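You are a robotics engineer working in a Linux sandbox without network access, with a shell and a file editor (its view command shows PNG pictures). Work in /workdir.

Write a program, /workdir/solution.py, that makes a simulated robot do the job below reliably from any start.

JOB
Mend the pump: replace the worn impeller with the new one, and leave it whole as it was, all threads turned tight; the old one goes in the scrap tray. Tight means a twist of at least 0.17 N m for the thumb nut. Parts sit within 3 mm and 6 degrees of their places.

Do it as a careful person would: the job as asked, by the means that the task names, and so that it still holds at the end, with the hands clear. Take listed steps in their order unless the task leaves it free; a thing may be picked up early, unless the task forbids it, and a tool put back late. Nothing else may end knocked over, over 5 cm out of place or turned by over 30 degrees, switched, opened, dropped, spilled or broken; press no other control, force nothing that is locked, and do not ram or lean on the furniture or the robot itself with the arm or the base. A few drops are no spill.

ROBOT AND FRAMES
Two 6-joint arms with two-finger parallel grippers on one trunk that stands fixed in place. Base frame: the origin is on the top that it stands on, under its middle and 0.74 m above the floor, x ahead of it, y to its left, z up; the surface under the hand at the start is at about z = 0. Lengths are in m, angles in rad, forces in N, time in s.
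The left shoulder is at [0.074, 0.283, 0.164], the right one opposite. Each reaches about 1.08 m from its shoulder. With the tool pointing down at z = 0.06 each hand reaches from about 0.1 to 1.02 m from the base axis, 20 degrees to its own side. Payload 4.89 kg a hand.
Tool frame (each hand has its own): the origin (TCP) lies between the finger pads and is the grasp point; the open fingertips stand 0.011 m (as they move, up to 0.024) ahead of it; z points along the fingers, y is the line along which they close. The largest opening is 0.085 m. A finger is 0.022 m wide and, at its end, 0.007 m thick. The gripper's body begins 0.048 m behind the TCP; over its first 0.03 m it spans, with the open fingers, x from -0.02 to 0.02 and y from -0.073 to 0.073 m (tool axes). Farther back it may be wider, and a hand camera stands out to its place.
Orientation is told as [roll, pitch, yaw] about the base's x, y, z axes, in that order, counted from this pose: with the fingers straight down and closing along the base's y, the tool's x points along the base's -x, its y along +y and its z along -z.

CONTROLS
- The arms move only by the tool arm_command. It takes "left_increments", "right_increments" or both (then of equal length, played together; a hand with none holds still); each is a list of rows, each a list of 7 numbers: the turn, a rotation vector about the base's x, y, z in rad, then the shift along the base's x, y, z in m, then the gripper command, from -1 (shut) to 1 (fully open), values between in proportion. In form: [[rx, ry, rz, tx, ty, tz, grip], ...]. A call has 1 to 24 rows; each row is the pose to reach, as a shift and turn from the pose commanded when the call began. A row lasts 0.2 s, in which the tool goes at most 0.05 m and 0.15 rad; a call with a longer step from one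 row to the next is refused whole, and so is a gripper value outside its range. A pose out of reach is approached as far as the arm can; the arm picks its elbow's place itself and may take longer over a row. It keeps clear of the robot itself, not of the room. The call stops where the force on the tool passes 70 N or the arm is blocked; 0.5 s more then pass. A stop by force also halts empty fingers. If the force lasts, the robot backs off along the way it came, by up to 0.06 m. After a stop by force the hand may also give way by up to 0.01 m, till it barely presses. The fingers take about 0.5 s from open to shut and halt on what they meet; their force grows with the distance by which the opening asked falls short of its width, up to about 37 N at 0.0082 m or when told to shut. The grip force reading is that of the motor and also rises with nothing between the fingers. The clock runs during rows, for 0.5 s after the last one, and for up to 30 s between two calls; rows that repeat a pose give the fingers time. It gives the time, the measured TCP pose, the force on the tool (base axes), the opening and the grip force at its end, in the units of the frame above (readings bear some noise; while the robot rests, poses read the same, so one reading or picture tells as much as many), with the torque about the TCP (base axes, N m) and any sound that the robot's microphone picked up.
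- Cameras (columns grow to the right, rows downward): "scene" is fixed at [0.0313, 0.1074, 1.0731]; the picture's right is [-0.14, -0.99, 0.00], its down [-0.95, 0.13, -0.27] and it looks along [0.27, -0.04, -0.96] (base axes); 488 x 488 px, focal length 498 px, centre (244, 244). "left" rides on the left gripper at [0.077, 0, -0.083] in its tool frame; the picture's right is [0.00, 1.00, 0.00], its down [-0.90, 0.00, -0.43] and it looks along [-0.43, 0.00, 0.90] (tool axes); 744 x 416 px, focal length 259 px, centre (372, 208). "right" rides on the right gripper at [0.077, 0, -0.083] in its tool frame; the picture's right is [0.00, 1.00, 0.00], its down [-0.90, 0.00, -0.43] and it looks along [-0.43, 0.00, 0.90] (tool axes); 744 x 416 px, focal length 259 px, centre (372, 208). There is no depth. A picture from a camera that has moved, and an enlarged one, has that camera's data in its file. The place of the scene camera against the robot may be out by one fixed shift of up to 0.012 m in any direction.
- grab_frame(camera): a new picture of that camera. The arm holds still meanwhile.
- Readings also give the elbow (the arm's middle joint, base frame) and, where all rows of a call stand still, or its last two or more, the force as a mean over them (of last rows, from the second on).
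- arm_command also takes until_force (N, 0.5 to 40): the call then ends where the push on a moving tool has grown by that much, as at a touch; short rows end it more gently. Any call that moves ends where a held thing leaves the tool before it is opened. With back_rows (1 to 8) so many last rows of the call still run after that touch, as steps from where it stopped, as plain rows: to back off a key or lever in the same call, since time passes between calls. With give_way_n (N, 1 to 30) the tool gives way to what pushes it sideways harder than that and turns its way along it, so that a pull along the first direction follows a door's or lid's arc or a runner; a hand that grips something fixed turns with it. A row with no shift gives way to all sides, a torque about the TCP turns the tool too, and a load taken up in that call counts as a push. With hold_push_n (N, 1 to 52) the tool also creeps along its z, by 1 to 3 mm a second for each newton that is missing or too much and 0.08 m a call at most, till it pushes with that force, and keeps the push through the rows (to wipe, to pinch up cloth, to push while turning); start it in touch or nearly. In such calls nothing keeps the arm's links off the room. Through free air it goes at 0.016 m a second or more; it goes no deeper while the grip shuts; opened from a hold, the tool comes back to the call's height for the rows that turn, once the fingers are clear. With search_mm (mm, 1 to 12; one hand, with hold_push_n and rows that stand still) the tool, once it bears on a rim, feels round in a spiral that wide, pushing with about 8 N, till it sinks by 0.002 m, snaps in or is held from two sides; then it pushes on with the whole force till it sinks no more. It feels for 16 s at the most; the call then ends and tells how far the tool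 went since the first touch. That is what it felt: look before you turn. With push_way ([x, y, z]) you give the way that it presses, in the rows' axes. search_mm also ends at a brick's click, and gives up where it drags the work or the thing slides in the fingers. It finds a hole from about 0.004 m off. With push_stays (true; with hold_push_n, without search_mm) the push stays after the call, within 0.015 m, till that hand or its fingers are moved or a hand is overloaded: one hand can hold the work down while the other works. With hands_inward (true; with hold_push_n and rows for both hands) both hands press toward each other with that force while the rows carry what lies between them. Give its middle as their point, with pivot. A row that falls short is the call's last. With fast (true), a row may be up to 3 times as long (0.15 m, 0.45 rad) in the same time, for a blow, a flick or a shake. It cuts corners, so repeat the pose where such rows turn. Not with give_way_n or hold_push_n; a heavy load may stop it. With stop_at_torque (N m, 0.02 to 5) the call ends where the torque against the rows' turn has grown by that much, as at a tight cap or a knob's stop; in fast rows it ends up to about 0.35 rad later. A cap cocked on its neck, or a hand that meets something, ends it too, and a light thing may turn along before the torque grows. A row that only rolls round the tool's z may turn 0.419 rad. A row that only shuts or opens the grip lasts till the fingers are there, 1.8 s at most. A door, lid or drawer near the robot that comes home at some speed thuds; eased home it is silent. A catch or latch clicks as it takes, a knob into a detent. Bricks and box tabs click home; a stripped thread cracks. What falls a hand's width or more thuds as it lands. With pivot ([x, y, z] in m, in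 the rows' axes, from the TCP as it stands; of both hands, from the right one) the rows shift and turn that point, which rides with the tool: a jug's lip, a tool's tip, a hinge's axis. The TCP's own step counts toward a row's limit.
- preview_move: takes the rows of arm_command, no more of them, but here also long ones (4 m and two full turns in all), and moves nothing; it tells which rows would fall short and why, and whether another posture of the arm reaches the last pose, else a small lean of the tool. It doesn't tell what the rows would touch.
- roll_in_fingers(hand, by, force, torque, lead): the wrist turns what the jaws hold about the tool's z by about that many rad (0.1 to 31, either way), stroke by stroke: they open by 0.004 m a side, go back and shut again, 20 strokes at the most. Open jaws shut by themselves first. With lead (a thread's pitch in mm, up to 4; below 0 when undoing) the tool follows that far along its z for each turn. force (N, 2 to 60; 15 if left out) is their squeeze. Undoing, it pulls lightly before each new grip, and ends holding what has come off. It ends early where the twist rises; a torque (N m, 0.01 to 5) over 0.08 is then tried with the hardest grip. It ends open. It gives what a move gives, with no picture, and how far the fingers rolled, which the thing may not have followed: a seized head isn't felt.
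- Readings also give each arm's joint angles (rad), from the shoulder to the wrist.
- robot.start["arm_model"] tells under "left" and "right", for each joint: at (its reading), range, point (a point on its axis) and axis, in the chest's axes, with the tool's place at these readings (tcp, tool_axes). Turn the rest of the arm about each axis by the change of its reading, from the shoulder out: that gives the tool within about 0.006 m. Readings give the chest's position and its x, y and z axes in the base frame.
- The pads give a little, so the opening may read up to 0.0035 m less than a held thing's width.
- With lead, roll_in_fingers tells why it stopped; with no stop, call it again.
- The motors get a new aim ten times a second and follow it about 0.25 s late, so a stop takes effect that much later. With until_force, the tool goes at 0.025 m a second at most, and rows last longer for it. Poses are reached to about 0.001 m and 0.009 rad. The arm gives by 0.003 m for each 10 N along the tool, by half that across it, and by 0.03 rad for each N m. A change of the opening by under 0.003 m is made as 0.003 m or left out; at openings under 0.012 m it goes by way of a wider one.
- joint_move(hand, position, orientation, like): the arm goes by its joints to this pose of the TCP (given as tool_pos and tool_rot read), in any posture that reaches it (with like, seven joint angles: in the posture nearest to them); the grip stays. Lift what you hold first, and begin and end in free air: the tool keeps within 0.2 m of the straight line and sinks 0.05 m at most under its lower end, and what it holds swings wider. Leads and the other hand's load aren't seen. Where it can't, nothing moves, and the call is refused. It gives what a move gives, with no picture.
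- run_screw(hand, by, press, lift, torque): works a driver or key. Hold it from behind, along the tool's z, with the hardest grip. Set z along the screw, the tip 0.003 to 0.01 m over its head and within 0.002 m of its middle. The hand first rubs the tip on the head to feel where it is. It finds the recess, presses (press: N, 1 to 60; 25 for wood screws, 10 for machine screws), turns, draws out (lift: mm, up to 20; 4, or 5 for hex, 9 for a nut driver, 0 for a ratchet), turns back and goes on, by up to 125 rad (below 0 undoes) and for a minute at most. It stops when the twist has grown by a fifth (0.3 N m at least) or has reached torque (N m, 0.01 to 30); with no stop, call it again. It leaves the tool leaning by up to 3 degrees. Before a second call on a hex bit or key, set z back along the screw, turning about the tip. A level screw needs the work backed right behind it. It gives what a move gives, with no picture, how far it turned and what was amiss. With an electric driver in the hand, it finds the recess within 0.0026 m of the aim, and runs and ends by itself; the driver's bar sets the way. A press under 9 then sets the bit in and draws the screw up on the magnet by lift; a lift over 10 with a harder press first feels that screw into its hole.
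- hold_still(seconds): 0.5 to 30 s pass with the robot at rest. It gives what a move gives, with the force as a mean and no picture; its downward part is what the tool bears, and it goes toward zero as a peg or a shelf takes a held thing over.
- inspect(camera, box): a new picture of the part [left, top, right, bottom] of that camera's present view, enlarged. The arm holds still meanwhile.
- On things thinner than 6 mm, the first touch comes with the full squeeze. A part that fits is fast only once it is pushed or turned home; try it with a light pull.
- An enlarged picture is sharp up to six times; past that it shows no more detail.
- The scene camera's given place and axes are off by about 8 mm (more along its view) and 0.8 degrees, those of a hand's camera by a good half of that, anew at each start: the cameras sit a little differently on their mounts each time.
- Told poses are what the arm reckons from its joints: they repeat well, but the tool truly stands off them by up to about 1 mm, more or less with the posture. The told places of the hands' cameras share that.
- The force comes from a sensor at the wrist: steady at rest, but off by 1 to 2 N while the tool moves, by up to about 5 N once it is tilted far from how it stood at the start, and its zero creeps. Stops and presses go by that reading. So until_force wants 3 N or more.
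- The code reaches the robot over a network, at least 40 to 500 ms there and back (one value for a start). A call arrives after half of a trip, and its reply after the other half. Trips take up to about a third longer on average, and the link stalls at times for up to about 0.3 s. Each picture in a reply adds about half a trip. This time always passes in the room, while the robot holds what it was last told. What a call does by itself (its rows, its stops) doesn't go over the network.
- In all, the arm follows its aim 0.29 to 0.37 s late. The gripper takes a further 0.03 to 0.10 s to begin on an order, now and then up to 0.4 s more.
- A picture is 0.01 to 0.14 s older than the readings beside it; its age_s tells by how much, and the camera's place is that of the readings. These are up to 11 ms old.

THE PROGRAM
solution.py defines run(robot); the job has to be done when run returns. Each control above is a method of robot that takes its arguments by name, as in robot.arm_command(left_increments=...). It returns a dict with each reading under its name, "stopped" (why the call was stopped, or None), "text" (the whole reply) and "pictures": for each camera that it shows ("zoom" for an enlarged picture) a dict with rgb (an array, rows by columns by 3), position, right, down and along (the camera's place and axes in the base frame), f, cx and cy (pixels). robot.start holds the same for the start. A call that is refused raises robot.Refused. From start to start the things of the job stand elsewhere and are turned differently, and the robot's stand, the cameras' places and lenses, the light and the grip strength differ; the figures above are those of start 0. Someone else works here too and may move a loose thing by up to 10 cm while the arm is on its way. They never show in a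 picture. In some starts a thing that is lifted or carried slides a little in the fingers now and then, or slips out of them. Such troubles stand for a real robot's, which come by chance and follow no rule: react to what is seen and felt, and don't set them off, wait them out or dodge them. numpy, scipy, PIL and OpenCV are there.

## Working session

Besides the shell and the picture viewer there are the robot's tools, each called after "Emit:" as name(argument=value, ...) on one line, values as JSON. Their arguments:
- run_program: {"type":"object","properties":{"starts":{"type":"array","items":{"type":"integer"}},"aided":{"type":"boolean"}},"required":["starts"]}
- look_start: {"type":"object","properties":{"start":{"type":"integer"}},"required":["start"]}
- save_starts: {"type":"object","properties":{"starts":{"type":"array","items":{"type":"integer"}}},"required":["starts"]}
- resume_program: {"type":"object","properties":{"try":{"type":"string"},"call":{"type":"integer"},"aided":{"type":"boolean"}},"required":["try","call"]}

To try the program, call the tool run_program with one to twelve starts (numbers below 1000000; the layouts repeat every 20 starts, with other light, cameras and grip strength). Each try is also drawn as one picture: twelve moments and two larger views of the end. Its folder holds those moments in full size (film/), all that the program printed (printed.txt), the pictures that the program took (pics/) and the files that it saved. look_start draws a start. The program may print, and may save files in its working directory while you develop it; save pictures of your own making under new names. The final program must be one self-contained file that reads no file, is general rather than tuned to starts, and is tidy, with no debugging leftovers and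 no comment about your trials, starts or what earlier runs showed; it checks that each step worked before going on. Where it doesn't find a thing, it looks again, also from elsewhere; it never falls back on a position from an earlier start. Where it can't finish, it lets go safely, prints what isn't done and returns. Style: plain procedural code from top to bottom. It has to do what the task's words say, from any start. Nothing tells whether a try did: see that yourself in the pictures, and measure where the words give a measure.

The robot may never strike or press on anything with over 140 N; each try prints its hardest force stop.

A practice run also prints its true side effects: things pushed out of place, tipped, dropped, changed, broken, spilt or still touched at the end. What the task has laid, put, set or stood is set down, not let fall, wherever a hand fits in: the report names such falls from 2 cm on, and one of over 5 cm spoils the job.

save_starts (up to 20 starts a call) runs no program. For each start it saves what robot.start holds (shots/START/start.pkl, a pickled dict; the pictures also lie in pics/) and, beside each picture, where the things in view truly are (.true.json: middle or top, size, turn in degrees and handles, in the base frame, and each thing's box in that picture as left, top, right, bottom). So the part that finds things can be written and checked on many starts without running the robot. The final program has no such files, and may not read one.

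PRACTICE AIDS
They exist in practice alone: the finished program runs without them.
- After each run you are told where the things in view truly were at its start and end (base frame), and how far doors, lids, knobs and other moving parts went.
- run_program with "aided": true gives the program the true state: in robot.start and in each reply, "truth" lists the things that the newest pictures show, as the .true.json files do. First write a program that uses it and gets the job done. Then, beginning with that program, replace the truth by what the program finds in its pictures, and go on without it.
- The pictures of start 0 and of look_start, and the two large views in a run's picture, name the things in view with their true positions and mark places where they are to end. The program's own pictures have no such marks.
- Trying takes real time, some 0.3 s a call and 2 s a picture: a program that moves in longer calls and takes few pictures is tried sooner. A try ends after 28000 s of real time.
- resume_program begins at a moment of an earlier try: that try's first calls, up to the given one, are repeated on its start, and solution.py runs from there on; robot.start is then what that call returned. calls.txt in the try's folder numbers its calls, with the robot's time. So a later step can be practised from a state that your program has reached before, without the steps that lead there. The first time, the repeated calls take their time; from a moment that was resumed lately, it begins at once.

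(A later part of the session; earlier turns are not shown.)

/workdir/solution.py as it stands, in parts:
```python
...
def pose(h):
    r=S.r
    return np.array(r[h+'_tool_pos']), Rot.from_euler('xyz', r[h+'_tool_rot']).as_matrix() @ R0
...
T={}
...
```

```bash
cd /workdir && cat > dev/motion.py <<'EOF'
from types import SimpleNamespace

import cv2
import numpy as np
from scipy.spatial.transform import Rotation

SIDE = {"left": 1, "right": -1}
OTHER = {"left": "right", "right": "left"}
DOWN = np.diag([-1.0, 1.0, -1.0])
UP = np.array([0.0, 0.0, 1.0])
TRAVEL_Z = 0.36
TWIST_LIMIT = 2.8

state = SimpleNamespace()


class Trouble(Exception):
    """A step did not work."""


def wrap(angle, period=2 * np.pi):
    return (angle + period / 2) % period - period / 2


def heading(angle):
    return np.array([np.cos(angle), np.sin(angle)])


def at(xy, z):
    return np.array([xy[0], xy[1], z])


def attitude(yaw, pitch=0.0):
    return Rotation.from_euler("xyz", [0.0, pitch, yaw]).as_matrix() @ DOWN


def arm_base(hand):
    return np.array([0.06, 0.42 * SIDE[hand]])


def neutral_yaw(hand, point):
    """The yaw at which the last wrist joint is centred, with the tool down over point."""
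    x, y = point[:2] - arm_base(hand)
    return np.arctan2(y, x) + SIDE[hand] * np.arcsin(min(1.0, 0.1333 / np.hypot(x, y)))


def nearest_yaw(hand, point, yaw, period=2 * np.pi):
    neutral = neutral_yaw(hand, point)
    return neutral + wrap(yaw - neutral, period)


def reading(hand, name):
    return state.reply[hand + "_" + name]


def position(hand):
    return np.array(reading(hand, "tool_pos"))


def axes(hand):
    return Rotation.from_euler("xyz", reading(hand, "tool_rot")).as_matrix() @ DOWN


def tool_yaw(hand):
    joints = reading(hand, "joint angles")
    rough = SIDE[hand] * (joints[6] - joints[0])
    return rough + wrap(reading(hand, "tool_rot")[2] - rough)


def lift_force(hand):
    return reading(hand, "wrist_force")[2]


def send(hand, steps, **options):
    """Play (turn, shift) steps, counted from the present pose; tell why the arm stopped, if it did."""
    rows = [[*map(float, turn), *map(float, shift), state.grip[hand]] for turn, shift in steps]
    state.reply = state.robot.arm_command(**{hand + "_increments": rows}, **options)
    return state.reply["stopped"]


def steps_to(hand, poses):
    here, turned = position(hand), axes(hand)
    return [(Rotation.from_matrix(r @ turned.T).as_rotvec(), p - here) for p, r in poses]


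def line(hand, point, yaw, pitch, step):
    """Poses along the straight line from the present pose."""
    here, yaw0, pitch0 = position(hand), tool_yaw(hand), reading(hand, "tool_rot")[1]
    count = int(max(np.linalg.norm(point - here) / step, np.hypot(yaw - yaw0, pitch - pitch0) / 0.13)) + 1
    return [(here + (point - here) * k, attitude(yaw0 + (yaw - yaw0) * k, pitch0 + (pitch - pitch0) * k))
            for k in np.arange(1, count + 1) / count]


def set_width(hand, width):
    state.grip[hand] = float(np.clip(width / 0.0425 - 1, -1, 1))


def jaws(hand, width):
    set_width(hand, width)
    send(hand, [(np.zeros(3), np.zeros(3))])
    return reading(hand, "opening")


def move(hand, point, yaw=None, pitch=0.0, step=0.045):
    """Go straight to a pose through free air."""
    yaw = tool_yaw(hand) if yaw is None else yaw
    for _ in range(8):
        poses = line(hand, point, yaw, pitch, step)
        stopped = send(hand, steps_to(hand, poses[:24]))
        if stopped:
            raise Trouble(stopped)
        if len(poses) <= 24:
            break
    if np.linalg.norm(position(hand) - point) > 0.012 or abs(tool_yaw(hand) - yaw) > 0.1:
        raise Trouble("the %s hand fell short of %s" % (hand, np.round(point, 3)))


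def settle(hand, point, yaw=None):
    """Go to a pose and take out what error is left."""
    yaw = tool_yaw(hand) if yaw is None else yaw
    for _ in range(4):
        move(hand, point, yaw)
        if np.linalg.norm((position(hand) - point)[:2]) < 0.0003:
            break


def shift(hand, by, step=0.02, **options):
    count = int(np.clip(np.ceil(np.linalg.norm(by) / step), 1, 24))
    return send(hand, [(np.zeros(3), by * k / count) for k in range(1, count + 1)], **options)


def roll(hand, angle, rise=0.0, step=0.4, **options):
    count = int(np.clip(np.ceil(abs(angle) / step), 1, 24))
    return send(hand, [(UP * angle * k / count, UP * rise * k / count) for k in range(1, count + 1)], **options)


def touch_down(hand, lowest, force=4.0):
    """Sink till something is felt, to lowest at the most; give the height reached."""
    shift(hand, UP * (lowest - position(hand)[2]), step=0.003, until_force=force)
    return position(hand)[2]


def rise(hand, z=TRAVEL_Z):
    if position(hand)[2] < z - 0.01:
        move(hand, at(position(hand), z))


def travel(hand, xy, yaw):
    rise(hand)
    move(hand, at(xy, TRAVEL_Z), yaw)


def rest(hand):
    rise(hand)
    point = np.array([0.45, 0.52 * SIDE[hand], 0.5])
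    move(hand, point, neutral_yaw(hand, point))


def photo(hand):
    return state.robot.grab_frame(camera=hand)["pictures"][hand]


def project(picture, points):
    offset = points - np.asarray(picture["position"])
    depth = np.maximum(offset @ picture["along"], 1e-6)
    return np.stack([picture["cx"] + picture["f"] * (offset @ picture["right"]) / depth,
                     picture["cy"] + picture["f"] * (offset @ picture["down"]) / depth], -1)


def begin(robot):
    state.robot, state.reply = robot, robot.start
    state.grip = {"left": 1.0, "right": 1.0}
EOF
cat > dev/aid.py <<'EOF'

import pickle
LOG=[]; T={}
def note(r):
    n=[x for x in r['truth'] if x['name']=='thumb nut']
    for x in r['truth']: T[x['name']]=x
    if n: T['nuts']=n
def look(h,tag,box=None):
    r=state.robot.grab_frame(camera=h) if box is None else state.robot.inspect(camera=h,box=box)
    pic=list(r['pictures'].values())[0]
    LOG.append(dict(tag=tag,pic=pic,truth=r.get('truth'),read={k:v for k,v in state.reply.items() if k not in('pictures','text','truth')},hand=h))
    if r.get('truth'): note(r)
    return pic
def dump(): pickle.dump(LOG,open('log.pkl','wb'))
def C(n): return np.array(T[n].get('centre',T[n].get('top')))
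def pt(h,*names):
    look(h,'check'); print('   TRUE',[(x['name'][:9],x['centre'],x['yaw'],x['tilt']) for x in LOG[-1]['truth'] if x['name'] in names])
def show(h,tag=''):
    r=state.reply
    print(tag,'t',r['time_s'],r[h+'_tool_pos'],r[h+'_tool_rot'],'F',r[h+'_wrist_force'],'T',r[h+'_torque'],'o',r[h+'_opening'],'g',r[h+'_grasp_force'],(r['stopped'] or '')[:150],r.get('heard') or '')
def rehold(robot):
    for h in SIDE:
        o=robot.start[h+'_opening']; state.grip[h]=1.0 if o>0.083 else (-1.0 if robot.start[h+'_grasp_force']>5 else o/0.0425-1)
def run(robot):
    begin(robot); rehold(robot)
    if 'truth' in robot.start: note(robot.start)
    try: job(robot)
    finally:
        dump(); print('.\n'*3)
EOF
cat > dev/eE.py <<'EOF'
def survey():
    for h in SIDE: rise(h,0.5)
    for h in sorted(SIDE,key=lambda h:-position(h)[1]*SIDE[h]): rest(h)
    for h in SIDE:
        p=np.array([0.42,0.2*SIDE[h],0.52]); f=neutral_yaw(h,p)
        for a in (-2.1,0,2.1): move(h,p,f+a); look(h,'survey')
        rest(h)
    look('scene','scene')
def job(robot):
    survey()
    c=C('pump strainer'); sp=np.radians(T['pump strainer']['yaw']+90)
    h='left' if c[1]>0 else 'right'; s=SIDE[h]; f=neutral_yaw(h,c); y=f+s*1.2
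    set_width(h,0.045); travel(h,c,y); move(h,at(c,0.25)); look(h,'strainer'); settle(h,at(c,0.214)); jaws(h,0); show(h,'knob')
    out=[]
    for i in range(4): roll(h,0.06); out.append(reading(h,'torque')[2])
    print('turn',out); pt(h,'roof cooler pump','pump strainer')
    roll(h,-0.24,step=0.06); show(h,'back'); jaws(h,0.045); jaws(h,0)
    for d in (0.012,0.02,0.04):
        send(h,[(np.zeros(3),UP*d)]); show(h,'yank %g'%d); pt(h,'roof cooler pump','pump strainer')
        if lift_force(h)>-8: break
        move(h,at(c,0.214),step=0.004)
    else: return
    move(h,at(c,0.26)); c=C('roof cooler pump')[:2]-0.0065*heading(np.radians(T['roof cooler pump']['yaw']+90)); settle(h,at(c+[0.001,0.001],0.24)); touch_down(h,0.20); show(h,'on')
    out=[]
    for i in range(12):
        shift(h,-UP*0.0015); out.append((position(h)[2],lift_force(h),state.reply.get('heard')))
        if lift_force(h)>50: break
    print('press',[(float(a),b,c_) for a,b,c_ in out]); pt(h,'roof cooler pump','pump strainer')
    shift(h,UP*lift_force(h)*0.0003); out=[]
    for i in range(5):
        shift(h,UP*0.0015); out.append((float(position(h)[2]),lift_force(h),state.reply.get('heard')))
    print('pull',out)
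    if lift_force(h)<-8:
        for d in (0.02,0.04):
            move(h,at(c,0.214),step=0.004); move(h,at(c,0.214),step=0.004); send(h,[(np.zeros(3),UP*d)]); show(h,'yank %g'%d)
            if lift_force(h)>-8: break
        else: return
    p=np.array([0.5,0.55*s]); travel(h,p,neutral_yaw(h,p)); look(h,'carry'); move(h,at(p,0.10)); touch_down(h,0.07); show(h,'park'); jaws(h,0.045); shift(h,UP*0.04); look(h,'strainer_parked')
    set_width(h,0.034); travel(h,c,f); look(h,'nuts'); nuts=[np.array(n['centre']) for n in T['nuts']]
    for k,n in enumerate(nuts):
        look(h,'nuts'); n=min([np.array(x['centre']) for x in T['nuts']],key=lambda q:np.linalg.norm(q-n))
        move(h,at(n,0.225),f); look(h,'over_nut'); settle(h,at(n,0.194)); jaws(h,0); show(h,'nut')
        if k==0: shift(h,-UP*0.011,step=0.003); show(h,'pressed')
        out=[]
        for i in range(12): roll(h,0.04 if i<8 else 0.15); out.append((reading(h,'torque')[2],lift_force(h)))
        print('break',out); pt(h,'roof cooler pump','thumb nut')
        if k==0: shift(h,UP*0.011)
        jaws(h,0.034); move(h,at(n,0.225))
EOF
cat dev/motion.py dev/aid.py dev/eE.py > solution.py
```

```text
(no output)
```

Emit:
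run_program(starts=[5,9,11,4,6,12], aided=true)

```text
start 5: the program ran to its end; ended at 87 s after 68 calls; force stops 0; side effects: cp basket is still touched; picture: runs/013_start5/film.png
truly, at the start (base frame, m): roof cooler pump middle [0.34, 0.043, 0.083], turned -67.0 degrees; new impeller middle [0.328, 0.219, 0.021], turned 6.0 degrees; pump cover middle [0.334, 0.041, 0.159], turned -67.0 degrees; thumb nut middle [0.348, 0.008, 0.167], turned -67.0 degrees; pump strainer middle [0.334, 0.041, 0.167], turned -67.0 degrees; scrap top [0.306, -0.23, 0.004], turned -108.0 degrees; pump leaflet middle [0.555, 0.109, 0.133], turned -83.0 degrees; scrap tray middle [0.306, -0.23, 0.011], turned -108.0 degrees; spares board middle [0.292, 0.344, 0.01], turned -83.0 degrees
truly, at the end (base frame, m): roof cooler pump middle [0.339, 0.044, 0.122], turned -77.0 degrees; new impeller middle [0.328, 0.219, 0.021], turned 6.0 degrees; pump cover middle [0.332, 0.042, 0.198], turned -77.0 degrees; thumb nut middle [0.324, 0.078, 0.206], turned -77.0 degrees; thumb nut middle [0.34, 0.007, 0.205], turned -77.0 degrees; pump strainer middle [0.332, 0.042, 0.206], turned -73.0 degrees; scrap top [0.306, -0.23, 0.004], turned -108.0 degrees; pump leaflet middle [0.555, 0.109, 0.133], turned -83.0 degrees; scrap tray middle [0.306, -0.23, 0.011], turned -108.0 degrees; spares board middle [0.292, 0.344, 0.01], turned -83.0 degrees; teapot crown middle [0.1, -0.24, 0.018], turned -84.0 degrees
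knob t 49.3 [0.3345, 0.0414, 0.2144] [-0.005, 0.003, 0.541] F [-0.2, 0.2, 0.1] T [0.03, -0.03, 0.0] o 0.0297 g 44.6  
turn [-0.25, -0.21, -0.24, -0.34]
   TRUE [('roof cool', [0.34, 0.043, 0.083], -67.0, 0), ('pump stra', [0.334, 0.041, 0.167], -61.0, 0)]
back t 54.2 [0.334, 0.0415, 0.2145] [-0.002, 0.003, 0.548] F [0.2, -0.2, 0.1] T [0.08, 0.02, 0.21] o 0.0288 g 42.5  
yank 0.012 t 57.8 [0.334, 0.0415, 0.226] [-0.003, 0.003, 0.539] F [-0.2, 0.1, -0.7] T [-0.02, -0.03, -0.02] o 0.0293 g 44.5  pop
   TRUE [('roof cool', [0.338, 0.044, 0.083], -77.0, 0), ('pump stra', [0.334, 0.041, 0.178], -73.0, 0)]
on t 64.7 [0.3324, 0.0432, 0.2161] [-0.002, 0.003, 0.539] F [-0.2, 0.0, 0.8] T [-0.04, -0.02, 0.01] o 0.0293 g 44.7 stopped in row 10 (left hand): the force on the tool changed by as much as was asked; the commanded pose now lies on the row's line, as far along as t 
press [(0.2161, 2.7, None), (0.2159, 8.1, None), (0.2158, 10.5, None), (0.2157, 15.2, None), (0.2157, 17.9, None), (0.2157, 22.3, None), (0.2156, 25.1, None), (0.2148, 27.4, 'snap'), (0.2148, 30.3, None), (0.2148, 32.7, None), (0.2148, 37.5, None), (0.2147, 40.1, None)]
   TRUE [('roof cool', [0.338, 0.044, 0.083], -77.0, 0), ('pump stra', [0.332, 0.042, 0.167], -73.0, 0)]
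pull [(0.2147, 8.0, None), (0.2147, 5.4, None), (0.2148, 0.3, None), (0.2148, -2.6, None), (0.2148, -8.8, None)]
yank 0.02 t 82.9 [0.3317, 0.0419, 0.2355] [0.011, 0.009, 0.541] F [0.3, -0.2, -16.8] T [-0.03, 0.01, -0.03] o 0.0293 g 44.7  
yank 0.04 t 86.6 [0.3322, 0.0427, 0.2531] [0.002, -0.003, 0.543] F [-0.4, -0.1, -19.3] T [-0.03, -0.08, -0.02] o 0.0293 g 44.4  
.
.
.

start 9: the program ran to its end; ended at 71 s after 44 calls; force stops 0; side effects: cp basket is still touched; picture: runs/013_start9/film.png
truly, at the start (base frame, m): roof cooler pump middle [0.654, -0.066, 0.083], turned 140.0 degrees; new impeller middle [0.633, -0.328, 0.021], turned -134.0 degrees; pump cover middle [0.658, -0.061, 0.159], turned 140.0 degrees; thumb nut middle [0.686, -0.085, 0.167], turned 140.0 degrees; thumb nut middle [0.631, -0.038, 0.167], turned 140.0 degrees; pump strainer middle [0.658, -0.061, 0.167], turned 140.0 degrees; scrap top [0.505, 0.17, 0.004], turned 56.0 degrees; pump leaflet middle [0.284, -0.028, 0.133], turned 90.0 degrees; scrap tray middle [0.505, 0.17, 0.011], turned 56.0 degrees; spares board middle [0.548, -0.388, 0.01], turned 85.0 degrees
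truly, at the end (base frame, m): roof cooler pump middle [0.656, -0.068, 0.083], turned 144.0 degrees; new impeller middle [0.633, -0.328, 0.021], turned -134.0 degrees; pump cover middle [0.66, -0.063, 0.159], turned 144.0 degrees; thumb nut middle [0.689, -0.084, 0.168], turned 144.0 degrees; thumb nut middle [0.631, -0.041, 0.167], turned 144.0 degrees; pump strainer middle [0.66, -0.063, 0.168], turned 146.0 degrees; scrap top [0.505, 0.17, 0.004], turned 56.0 degrees; teapot crown middle [0.75, 0.19, 0.018], turned 95.0 degrees; scrap tray middle [0.505, 0.17, 0.011], turned 56.0 degrees; pump leaflet middle [0.284, -0.028, 0.133], turned 90.0 degrees; spares board middle [0.548, -0.388, 0.01], turned 85.0 degrees
knob t 52.4 [0.6576, -0.0607, 0.2146] [-0.003, 0.01, -0.852] F [-3.5, -1.6, 0.3] T [0.03, 0.03, 0.01] o 0.0297 g 58.9  
turn [-0.2, -0.16, -0.16, -0.23]
   TRUE [('roof cool', [0.656, -0.067, 0.083], 149.0, 0), ('pump stra', [0.659, -0.062, 0.167], 153.0, 0)]
back t 57.9 [0.6582, -0.0612, 0.2144] [0.0, 0.009, -0.846] F [-0.7, -0.3, -0.3] T [0.07, -0.01, 0.2] o 0.0293 g 57.3  
yank 0.012 t 61.2 [0.6577, -0.061, 0.2195] [-0.002, 0.011, -0.857] F [0.5, 0.2, -19.9] T [0.04, -0.01, 0.02] o 0.0288 g 59.7  
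   TRUE [('roof cool', [0.654, -0.067, 0.088], 144.0, 0), ('pump stra', [0.658, -0.062, 0.172], 145.0, 0)]
yank 0.02 t 63.5 [0.6581, -0.0609, 0.2407] [0.0, -0.005, -0.857] F [-0.2, -0.4, -19.2] T [0.09, 0.1, -0.01] o 0.0288 g 59.7  
   TRUE [('roof cool', [0.657, -0.068, 0.109], 144.0, 1), ('pump stra', [0.66, -0.062, 0.193], 146.0, 1)]
yank 0.04 t 67.7 [0.6581, -0.0605, 0.2553] [-0.007, 0.0, -0.857] F [-0.2, -0.5, -19.4] T [0.15, 0.0, 0.01] o 0.0288 g 59.9  
   TRUE [('roof cool', [0.655, -0.068, 0.124], 144.0, 1), ('pump stra', [0.659, -0.062, 0.208], 146.0, 1)]
.
.
.

start 11: the program ran to its end; ended at 79 s after 44 calls; force stops 0; side effects: cp basket is still touched; picture: runs/013_start11/film.png
truly, at the start (base frame, m): roof cooler pump middle [0.18, -0.088, 0.083], turned 83.0 degrees; new impeller middle [-0.104, -0.227, 0.021], turned -150.0 degrees; pump cover middle [0.186, -0.089, 0.159], turned 83.0 degrees; thumb nut middle [0.182, -0.124, 0.167], turned 83.0 degrees; thumb nut middle [0.191, -0.053, 0.167], turned 83.0 degrees; pump strainer middle [0.186, -0.089, 0.167], turned 83.0 degrees; scrap top [0.156, 0.165, 0.004], turned 33.0 degrees; teapot crown middle [0.382, 0.028, 0.018], turned 51.0 degrees
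truly, at the end (base frame, m): roof cooler pump middle [0.181, -0.088, 0.083], turned 82.0 degrees; new impeller middle [-0.104, -0.227, 0.021], turned -150.0 degrees; pump cover middle [0.187, -0.089, 0.159], turned 82.0 degrees; thumb nut middle [0.182, -0.124, 0.167], turned 82.0 degrees; thumb nut middle [0.192, -0.053, 0.167], turned 82.0 degrees; pump strainer middle [0.187, -0.089, 0.167], turned 83.0 degrees; scrap top [0.156, 0.165, 0.004], turned 33.0 degrees; teapot crown middle [0.382, 0.028, 0.018], turned 51.0 degrees; scrap tray middle [0.156, 0.165, 0.011], turned 33.0 degrees; spares board middle [-0.169, -0.244, 0.01], turned 42.0 degrees; pump leaflet middle [-0.212, 0.079, 0.133], turned 44.0 degrees
knob t 56.2 [0.1858, -0.0884, 0.2139] [-0.007, -0.002, -0.382] F [-0.7, -2.7, -0.2] T [0.07, -0.03, 0.02] o 0.0287 g 61.2  
turn [-0.13, -0.16, -0.16, -0.17]
   TRUE [('roof cool', [0.18, -0.089, 0.083], 93.0, 0), ('pump stra', [0.187, -0.089, 0.167], 96.0, 0)]
back t 63.8 [0.1862, -0.0886, 0.214] [-0.003, -0.001, -0.375] F [0.4, 0.0, -0.1] T [-0.01, -0.01, 0.17] o 0.0287 g 61.0  
yank 0.012 t 68.7 [0.1865, -0.0885, 0.2271] [-0.005, -0.002, -0.377] F [0.3, -0.5, -20.1] T [0.11, -0.03, 0.0] o 0.0287 g 60.6  
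   TRUE [('roof cool', [0.18, -0.088, 0.096], 82.0, 0), ('pump stra', [0.187, -0.089, 0.18], 83.0, 0)]
yank 0.02 t 72.0 [0.1856, -0.0896, 0.2329] [-0.003, 0.007, -0.377] F [0.0, 0.0, -20.2] T [-0.01, 0.02, 0.0] o 0.0287 g 60.1  
   TRUE [('roof cool', [0.179, -0.088, 0.102], 82.0, 0), ('pump stra', [0.186, -0.089, 0.186], 83.0, 0)]
yank 0.04 t 75.3 [0.1857, -0.089, 0.2546] [0.003, -0.002, -0.377] F [0.2, -0.4, -19.2] T [0.01, 0.08, 0.0] o 0.0287 g 60.4  
   TRUE [('roof cool', [0.18, -0.087, 0.123], 82.0, 0), ('pump stra', [0.186, -0.088, 0.208], 83.0, 0)]
.
.
.

start 4: the program ran to its end; ended at 107 s after 74 calls; force stops 0; side effects: cp basket is still touched; picture: runs/013_start4/film.png
truly, at the start (base frame, m): roof cooler pump middle [0.204, 0.083, 0.083], turned -88.0 degrees; new impeller middle [0.276, 0.347, 0.021], turned 109.0 degrees; pump cover middle [0.197, 0.083, 0.159], turned -88.0 degrees; thumb nut middle [0.196, 0.119, 0.167], turned -88.0 degrees; thumb nut middle [0.198, 0.047, 0.167], turned -88.0 degrees; pump strainer middle [0.197, 0.083, 0.167], turned -88.0 degrees; scrap top [0.31, -0.196, 0.004], turned -94.0 degrees; pump leaflet middle [0.564, 0.049, 0.133], turned -89.0 degrees; scrap tray middle [0.31, -0.196, 0.011], turned -94.0 degrees
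truly, at the end (base frame, m): roof cooler pump middle [0.204, 0.085, 0.123], turned -85.0 degrees; new impeller middle [0.276, 0.347, 0.021], turned 109.0 degrees; pump cover middle [0.197, 0.084, 0.199], turned -85.0 degrees; thumb nut middle [0.194, 0.12, 0.207], turned -85.0 degrees; thumb nut middle [0.2, 0.049, 0.207], turned -85.0 degrees; pump strainer middle [0.197, 0.084, 0.207], turned -82.0 degrees; scrap top [0.31, -0.196, 0.004], turned -94.0 degrees; scrap tray middle [0.31, -0.196, 0.011], turned -94.0 degrees; pump leaflet middle [0.564, 0.049, 0.133], turned -89.0 degrees; spares board middle [0.308, 0.377, 0.01], turned -103.0 degrees; teapot crown middle [0.1, -0.24, 0.018], turned -84.0 degrees
knob t 54.5 [0.1966, 0.083, 0.2145] [-0.005, -0.003, 0.394] F [-0.3, -0.4, 3.2] T [0.09, -0.02, -0.01] o 0.0294 g 44.7  
turn [-0.24, -0.25, -0.21, -0.29]
   TRUE [('roof cool', [0.203, 0.084, 0.083], -81.0, 0), ('pump stra', [0.197, 0.083, 0.167], -75.0, 0)]
back t 60.5 [0.1964, 0.0829, 0.2145] [0.0, -0.002, 0.403] F [-0.4, -0.6, -0.5] T [0.04, -0.03, 0.27] o 0.0288 g 44.0  
yank 0.012 t 64.8 [0.1963, 0.0831, 0.2195] [0.0, 0.0, 0.396] F [0.4, -0.1, -19.5] T [0.01, 0.07, -0.02] o 0.0288 g 45.0  
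   TRUE [('roof cool', [0.203, 0.084, 0.088], -85.0, 0), ('pump stra', [0.197, 0.083, 0.172], -82.0, 0)]
yank 0.02 t 67.4 [0.1974, 0.0834, 0.2408] [0.0, -0.002, 0.396] F [-0.3, 0.0, -19.7] T [0.03, 0.0, -0.02] o 0.0288 g 44.7  
   TRUE [('roof cool', [0.204, 0.084, 0.109], -85.0, 0), ('pump stra', [0.198, 0.084, 0.193], -82.0, 0)]
yank 0.04 t 71.0 [0.197, 0.0822, 0.2549] [-0.002, -0.002, 0.396] F [0.1, -0.3, -0.6] T [0.05, 0.01, 0.0] o 0.0288 g 44.6  pop
   TRUE [('roof cool', [0.203, 0.085, 0.083], -85.0, 0), ('pump stra', [0.197, 0.082, 0.207], -82.0, 0)]
on t 79.2 [0.1979, 0.0852, 0.2174] [-0.002, -0.004, 0.396] F [-0.1, -0.9, 0.8] T [0.04, -0.05, 0.0] o 0.0288 g 44.8 stopped in row 10 (left hand): the force on the tool changed by as much as was asked; the commanded pose now lies on the row's line, as far along as t 
press [(0.2173, 2.4, None), (0.2169, 6.9, None), (0.2161, 9.1, None), (0.2159, 12.6, None), (0.2157, 15.1, None), (0.2158, 18.1, None), (0.2156, 23.5, None), (0.2155, 26.2, None), (0.2146, 27.8, 'snap'), (0.2146, 31.9, None), (0.2146, 37.3, None), (0.2136, 37.5, None)]
   TRUE [('roof cool', [0.203, 0.085, 0.083], -85.0, 0), ('pump stra', [0.196, 0.084, 0.167], -82.0, 0)]
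pull [(0.2137, 5.8, None), (0.2136, 0.2, None), (0.2136, -1.8, None), (0.2139, -6.8, None), (0.214, -9.5, None)]
yank 0.02 t 102.4 [0.1977, 0.0849, 0.2379] [0.011, -0.002, 0.396] F [-0.3, 0.0, -19.6] T [-0.02, -0.05, -0.02] o 0.0288 g 45.2  
yank 0.04 t 106.6 [0.1966, 0.0845, 0.2535] [-0.002, -0.002, 0.396] F [0.3, 0.0, -19.9] T [0.03, 0.1, -0.01] o 0.0288 g 45.2  
.
.
.

start 6: the program ran to its end; ended at 96 s after 67 calls; force stops 0; side effects: cp basket is still touched; picture: runs/013_start6/film.png
truly, at the start (base frame, m): roof cooler pump middle [0.336, 0.056, 0.083], turned -132.0 degrees; new impeller middle [0.335, 0.263, 0.021], turned -171.0 degrees; pump cover middle [0.331, 0.06, 0.159], turned -132.0 degrees; thumb nut middle [0.355, 0.087, 0.167], turned -132.0 degrees; thumb nut middle [0.307, 0.034, 0.167], turned -132.0 degrees; pump strainer middle [0.331, 0.06, 0.167], turned -132.0 degrees; scrap top [0.279, -0.224, 0.004], turned -103.0 degrees; pump leaflet middle [0.557, 0.082, 0.133], turned -90.0 degrees; scrap tray middle [0.279, -0.224, 0.011], turned -103.0 degrees
truly, at the end (base frame, m): roof cooler pump middle [0.335, 0.056, 0.124], turned -133.0 degrees; new impeller middle [0.335, 0.263, 0.021], turned -171.0 degrees; pump cover middle [0.33, 0.061, 0.2], turned -133.0 degrees; thumb nut middle [0.354, 0.087, 0.208], turned -133.0 degrees; thumb nut middle [0.305, 0.034, 0.208], turned -133.0 degrees; pump strainer middle [0.33, 0.061, 0.208], turned -131.0 degrees; scrap top [0.279, -0.224, 0.004], turned -103.0 degrees; pump leaflet middle [0.557, 0.082, 0.133], turned -90.0 degrees; scrap tray middle [0.279, -0.224, 0.011], turned -103.0 degrees; spares board middle [0.283, 0.362, 0.01], turned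 -80.0 degrees; teapot crown middle [0.1, -0.24, 0.018], turned -84.0 degrees
knob t 53.8 [0.3315, 0.0599, 0.2145] [0.007, -0.001, 0.579] F [0.0, -2.4, 0.4] T [0.05, -0.17, 0.0] o 0.0288 g 37.6  
turn [-0.23, -0.17, -0.18, -0.18]
   TRUE [('roof cool', [0.336, 0.057, 0.083], -124.0, 0), ('pump stra', [0.331, 0.061, 0.167], -120.0, 0)]
back t 59.7 [0.3311, 0.0601, 0.2144] [0.004, 0.0, 0.579] F [-1.2, -0.1, -0.1] T [-0.01, -0.13, 0.18] o 0.0291 g 37.6  
yank 0.012 t 63.6 [0.3312, 0.0604, 0.2262] [0.004, 0.0, 0.578] F [-1.5, 0.2, -0.8] T [-0.03, -0.21, 0.0] o 0.0291 g 37.7  pop
   TRUE [('roof cool', [0.335, 0.056, 0.083], -133.0, 0), ('pump stra', [0.331, 0.061, 0.179], -131.0, 0)]
on t 70.7 [0.3315, 0.0612, 0.2162] [0.0, 0.007, 0.578] F [-1.2, -0.1, 0.7] T [0.02, -0.21, 0.01] o 0.0291 g 37.2 stopped in row 10 (left hand): the force on the tool changed by as much as was asked; the commanded pose now lies on the row's line, as far along as t 
press [(0.216, 2.5, None), (0.2159, 7.4, None), (0.2158, 10.0, None), (0.2157, 12.8, None), (0.2152, 16.8, None), (0.2146, 18.7, 'snap'), (0.2146, 22.8, None), (0.2146, 25.0, None), (0.2145, 29.7, None), (0.2145, 32.3, None), (0.214, 35.6, None), (0.2126, 37.0, None)]
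   TRUE [('roof cool', [0.336, 0.056, 0.083], -133.0, 0), ('pump stra', [0.331, 0.061, 0.167], -131.0, 0)]
pull [(0.2127, 4.9, None), (0.2127, 2.5, None), (0.2127, -2.7, None), (0.2127, -5.2, None), (0.2129, -10.0, None)]
yank 0.02 t 91.9 [0.3294, 0.061, 0.2379] [0.01, 0.0, 0.579] F [-1.3, -0.2, -17.1] T [0.12, -0.08, -0.01] o 0.0291 g 37.6  
yank 0.04 t 95.8 [0.3297, 0.0605, 0.2541] [-0.005, 0.0, 0.58] F [-1.5, -0.6, -20.2] T [0.12, -0.13, 0.0] o 0.0288 g 37.0  
.
.
.

start 12: the program ran to its end; ended at 87 s after 43 calls; force stops 0; side effects: cp basket is still touched; picture: runs/013_start12/film.png
truly, at the start (base frame, m): roof cooler pump middle [0.182, 0.009, 0.083], turned -72.0 degrees; new impeller middle [0.249, 0.192, 0.019], turned -95.0 degrees; pump cover middle [0.176, 0.007, 0.159], turned -72.0 degrees; thumb nut middle [0.165, 0.041, 0.167], turned -72.0 degrees; thumb nut middle [0.188, -0.027, 0.167], turned -72.0 degrees; pump strainer middle [0.176, 0.007, 0.167], turned -72.0 degrees; scrap top [0.33, -0.212, 0.004], turned -69.0 degrees; pump leaflet middle [0.56, 0.079, 0.133], turned -95.0 degrees; scrap tray middle [0.33, -0.212, 0.011], turned -69.0 degrees
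truly, at the end (base frame, m): roof cooler pump middle [0.182, 0.01, 0.083], turned -65.0 degrees; new impeller middle [0.249, 0.192, 0.019], turned -95.0 degrees; pump cover middle [0.176, 0.007, 0.159], turned -65.0 degrees; thumb nut middle [0.161, 0.039, 0.167], turned -65.0 degrees; thumb nut middle [0.192, -0.026, 0.167], turned -65.0 degrees; pump strainer middle [0.176, 0.007, 0.167], turned -63.0 degrees; scrap top [0.33, -0.212, 0.004], turned -69.0 degrees; teapot crown middle [0.1, -0.24, 0.018], turned -84.0 degrees; scrap tray middle [0.33, -0.212, 0.011], turned -69.0 degrees; spares board middle [0.272, 0.339, 0.01], turned -90.0 degrees; pump leaflet middle [0.56, 0.079, 0.133], turned -95.0 degrees
knob t 61.5 [0.1758, 0.0069, 0.2139] [-0.005, -0.001, 0.22] F [0.2, -4.4, 0.6] T [0.09, 0.05, 0.02] o 0.0296 g 58.8  
turn [-0.23, -0.2, -0.18, -0.17]
   TRUE [('roof cool', [0.181, 0.011, 0.083], -63.0, 0), ('pump stra', [0.176, 0.008, 0.167], -58.0, 0)]
back t 69.1 [0.1755, 0.0072, 0.2137] [-0.002, -0.003, 0.225] F [-0.5, -0.2, 0.1] T [-0.08, -0.14, 0.21] o 0.0289 g 55.7  
yank 0.012 t 74.5 [0.1753, 0.0079, 0.2253] [0.0, -0.002, 0.222] F [0.3, -0.2, -19.3] T [-0.04, 0.03, 0.0] o 0.0289 g 58.4  
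   TRUE [('roof cool', [0.181, 0.011, 0.095], -65.0, 0), ('pump stra', [0.175, 0.008, 0.179], -63.0, 0)]
yank 0.02 t 78.2 [0.1758, 0.0067, 0.2346] [-0.001, -0.002, 0.222] F [-0.4, 0.3, -19.7] T [-0.04, -0.03, 0.01] o 0.0289 g 58.5  
   TRUE [('roof cool', [0.182, 0.009, 0.103], -65.0, 0), ('pump stra', [0.176, 0.007, 0.188], -63.0, 0)]
yank 0.04 t 82.5 [0.1763, 0.0074, 0.254] [0.003, 0.002, 0.221] F [-0.4, -0.2, -19.3] T [0.02, -0.02, 0.0] o 0.0289 g 58.5  
   TRUE [('roof cool', [0.182, 0.01, 0.123], -65.0, 0), ('pump stra', [0.176, 0.007, 0.207], -63.0, 0)]
.
.
.
```

```bash
cd /workdir && cat > dev/eF.py <<'EOF'
def survey():
    for h in SIDE: rise(h,0.5)
    for h in sorted(SIDE,key=lambda h:-position(h)[1]*SIDE[h]): rest(h)
    for h in SIDE:
        p=np.array([0.42,0.2*SIDE[h],0.52]); f=neutral_yaw(h,p)
        for a in (-2.1,0,2.1): move(h,p,f+a); look(h,'survey')
        rest(h)
    look('scene','scene')
def pinch(o,c,sp):
    y=sp+np.pi; R=attitude(y,-0.5); p=at(c+0.057*heading(sp),0.099)-0.013*R[:,2]; a=p-0.16*R[:,2]; y=nearest_yaw(o,p-0.242*R[:,2],y)
    set_width(o,0.035); travel(o,a,np.clip(y,neutral_yaw(o,a)-2.8,neutral_yaw(o,a)+2.8)); move(o,a,y,-0.5); move(o,p-0.03*R[:,2],y,-0.5); look(o,'spout')
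    shift(o,p-position(o),step=0.004,until_force=5); jaws(o,0); show(o,'pinch')
def unpinch(o):
    jaws(o,0.035); shift(o,-0.2*axes(o)[:,2],step=0.04); rest(o)
def calviews(h,c,tag):
    f=neutral_yaw(h,c); set_width(h,0.085); travel(h,c,f-2.4)
    for a,dx,dy,z in ((-2.4,0,0,0.28),(-1.2,-0.04,0.03,0.28),(0,0,-0.04,0.28),(1.2,0.04,0,0.28),(2.4,0,0,0.225),(0.8,0.03,0.03,0.225),(-0.8,0,0,0.225),(-2.4,0.03,-0.03,0.225)):
        try: move(h,at(c+dx*heading(f+a)+dy*heading(f+a+np.pi/2),z),f+a)
        except Trouble as e: print(e)
        look(h,tag)
def job(robot):
    survey()
    c=C('pump strainer')[:2]; sp=np.radians(T['pump strainer']['yaw']+90)
    tip=c+0.18*heading(sp); o=max(SIDE,key=lambda k:abs(wrap(sp-neutral_yaw(k,tip)))); h=OTHER[o]; s=SIDE[h]; f=neutral_yaw(h,c)
    set_width(h,0.085); travel(h,c,f-2.36)
    for a in (-2.36,-0.79,0.79,2.36): move(h,at(c,0.25),f+a); look(h,'strainer')
    y=f+np.clip(wrap(sp-f),-2.8,2.8); set_width(h,0.045); move(h,at(c,0.25),y); settle(h,at(c,0.214)); pinch(o,c,sp); jaws(h,0)
    out=[]
    for i in range(12):
        shift(h,UP*0.0015); out.append((lift_force(h),state.reply.get('heard')))
        if state.reply.get('heard'): break
    print('pull',out); unpinch(o)
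    p=np.array([0.5,0.6*s]); travel(h,p,neutral_yaw(h,p)); look(h,'carry'); move(h,at(p,0.10)); touch_down(h,0.07); show(h,'park'); jaws(h,0.045); move(h,at(p,0.125)); look(h,'strainer_parked')
    calviews(h,c,'cal'); nuts=[np.array(n['centre']) for n in T['nuts']]; set_width(h,0.034)
    for k,n in enumerate(nuts):
        look(h,'nuts'); n=min([np.array(x['centre']) for x in T['nuts']],key=lambda q:np.linalg.norm(q-n)); f=neutral_yaw(h,n)
        move(h,at(n,0.225),f); look(h,'over_nut'); settle(h,at(n,0.194)); jaws(h,0); show(h,'nut')
        if k==0: shift(h,-UP*0.012,step=0.003); show(h,'pressed')
        out=[]
        for i in range(12): roll(h,0.04 if i<8 else 0.15); out.append((reading(h,'torque')[2],lift_force(h)))
        print('break',out); pt(h,'roof cooler pump','thumb nut')
        if k==0: shift(h,UP*0.012)
        jaws(h,0.034); move(h,at(n,0.225))
    n=min([np.array(x['centre']) for x in T['nuts']],key=lambda q:np.linalg.norm(q-n)); f=neutral_yaw(h,n)
    for i in range(8):
        jaws(h,0.032); roll(h,f-2.8-tool_yaw(h)); move(h,at(n,0.194+0.00089*i)); jaws(h,0); roll(h,5.6,0.00089)
    shift(h,UP*0.004); show(h,'free'); move(h,at(n,0.24),f+2.8); look(h,'nut_held'); pt(h,'roof cooler pump','thumb nut','pump cover')
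    k=T['pump cover']; a=np.radians(k['yaw']); n=min([C('pump cover')[:2]+e*0.036*heading(a) for e in (1,-1)],key=lambda q:np.linalg.norm(q-n[:2]))
    settle(h,at(n+[0.001,0],0.213)); touch_down(h,0.19); show(h,'on stud'); pt(h,'roof cooler pump','thumb nut')
    shift(h,-UP*0.001); show(h)
    for i in range(10):
        st=roll(h,-5.6,-0.00089,stop_at_torque=0.08); show(h,'on%d'%i)
        if st: break
        z=position(h)[2]; jaws(h,0.032); roll(h,f+2.8-tool_yaw(h)); move(h,at(n,z)); jaws(h,0)
        if i<2: pt(h,'roof cooler pump','thumb nut')
    pt(h,'roof cooler pump','thumb nut')
    z=position(h)[2]; jaws(h,0.032); roll(h,f+2-tool_yaw(h)); move(h,at(n,0.194)); jaws(h,0); shift(h,-UP*0.012,step=0.003)
    out=[]
    for i in range(25):
        roll(h,-0.04); out.append(reading(h,'torque')[2])
        if out[-1]>0.42: break
    print('tight',out,lift_force(h)); pt(h,'roof cooler pump','thumb nut')
    shift(h,UP*0.012); jaws(h,0.034); move(h,at(n,0.225))
EOF
cat dev/motion.py dev/aid.py dev/eF.py > solution.py
```

```text
(no output)
```

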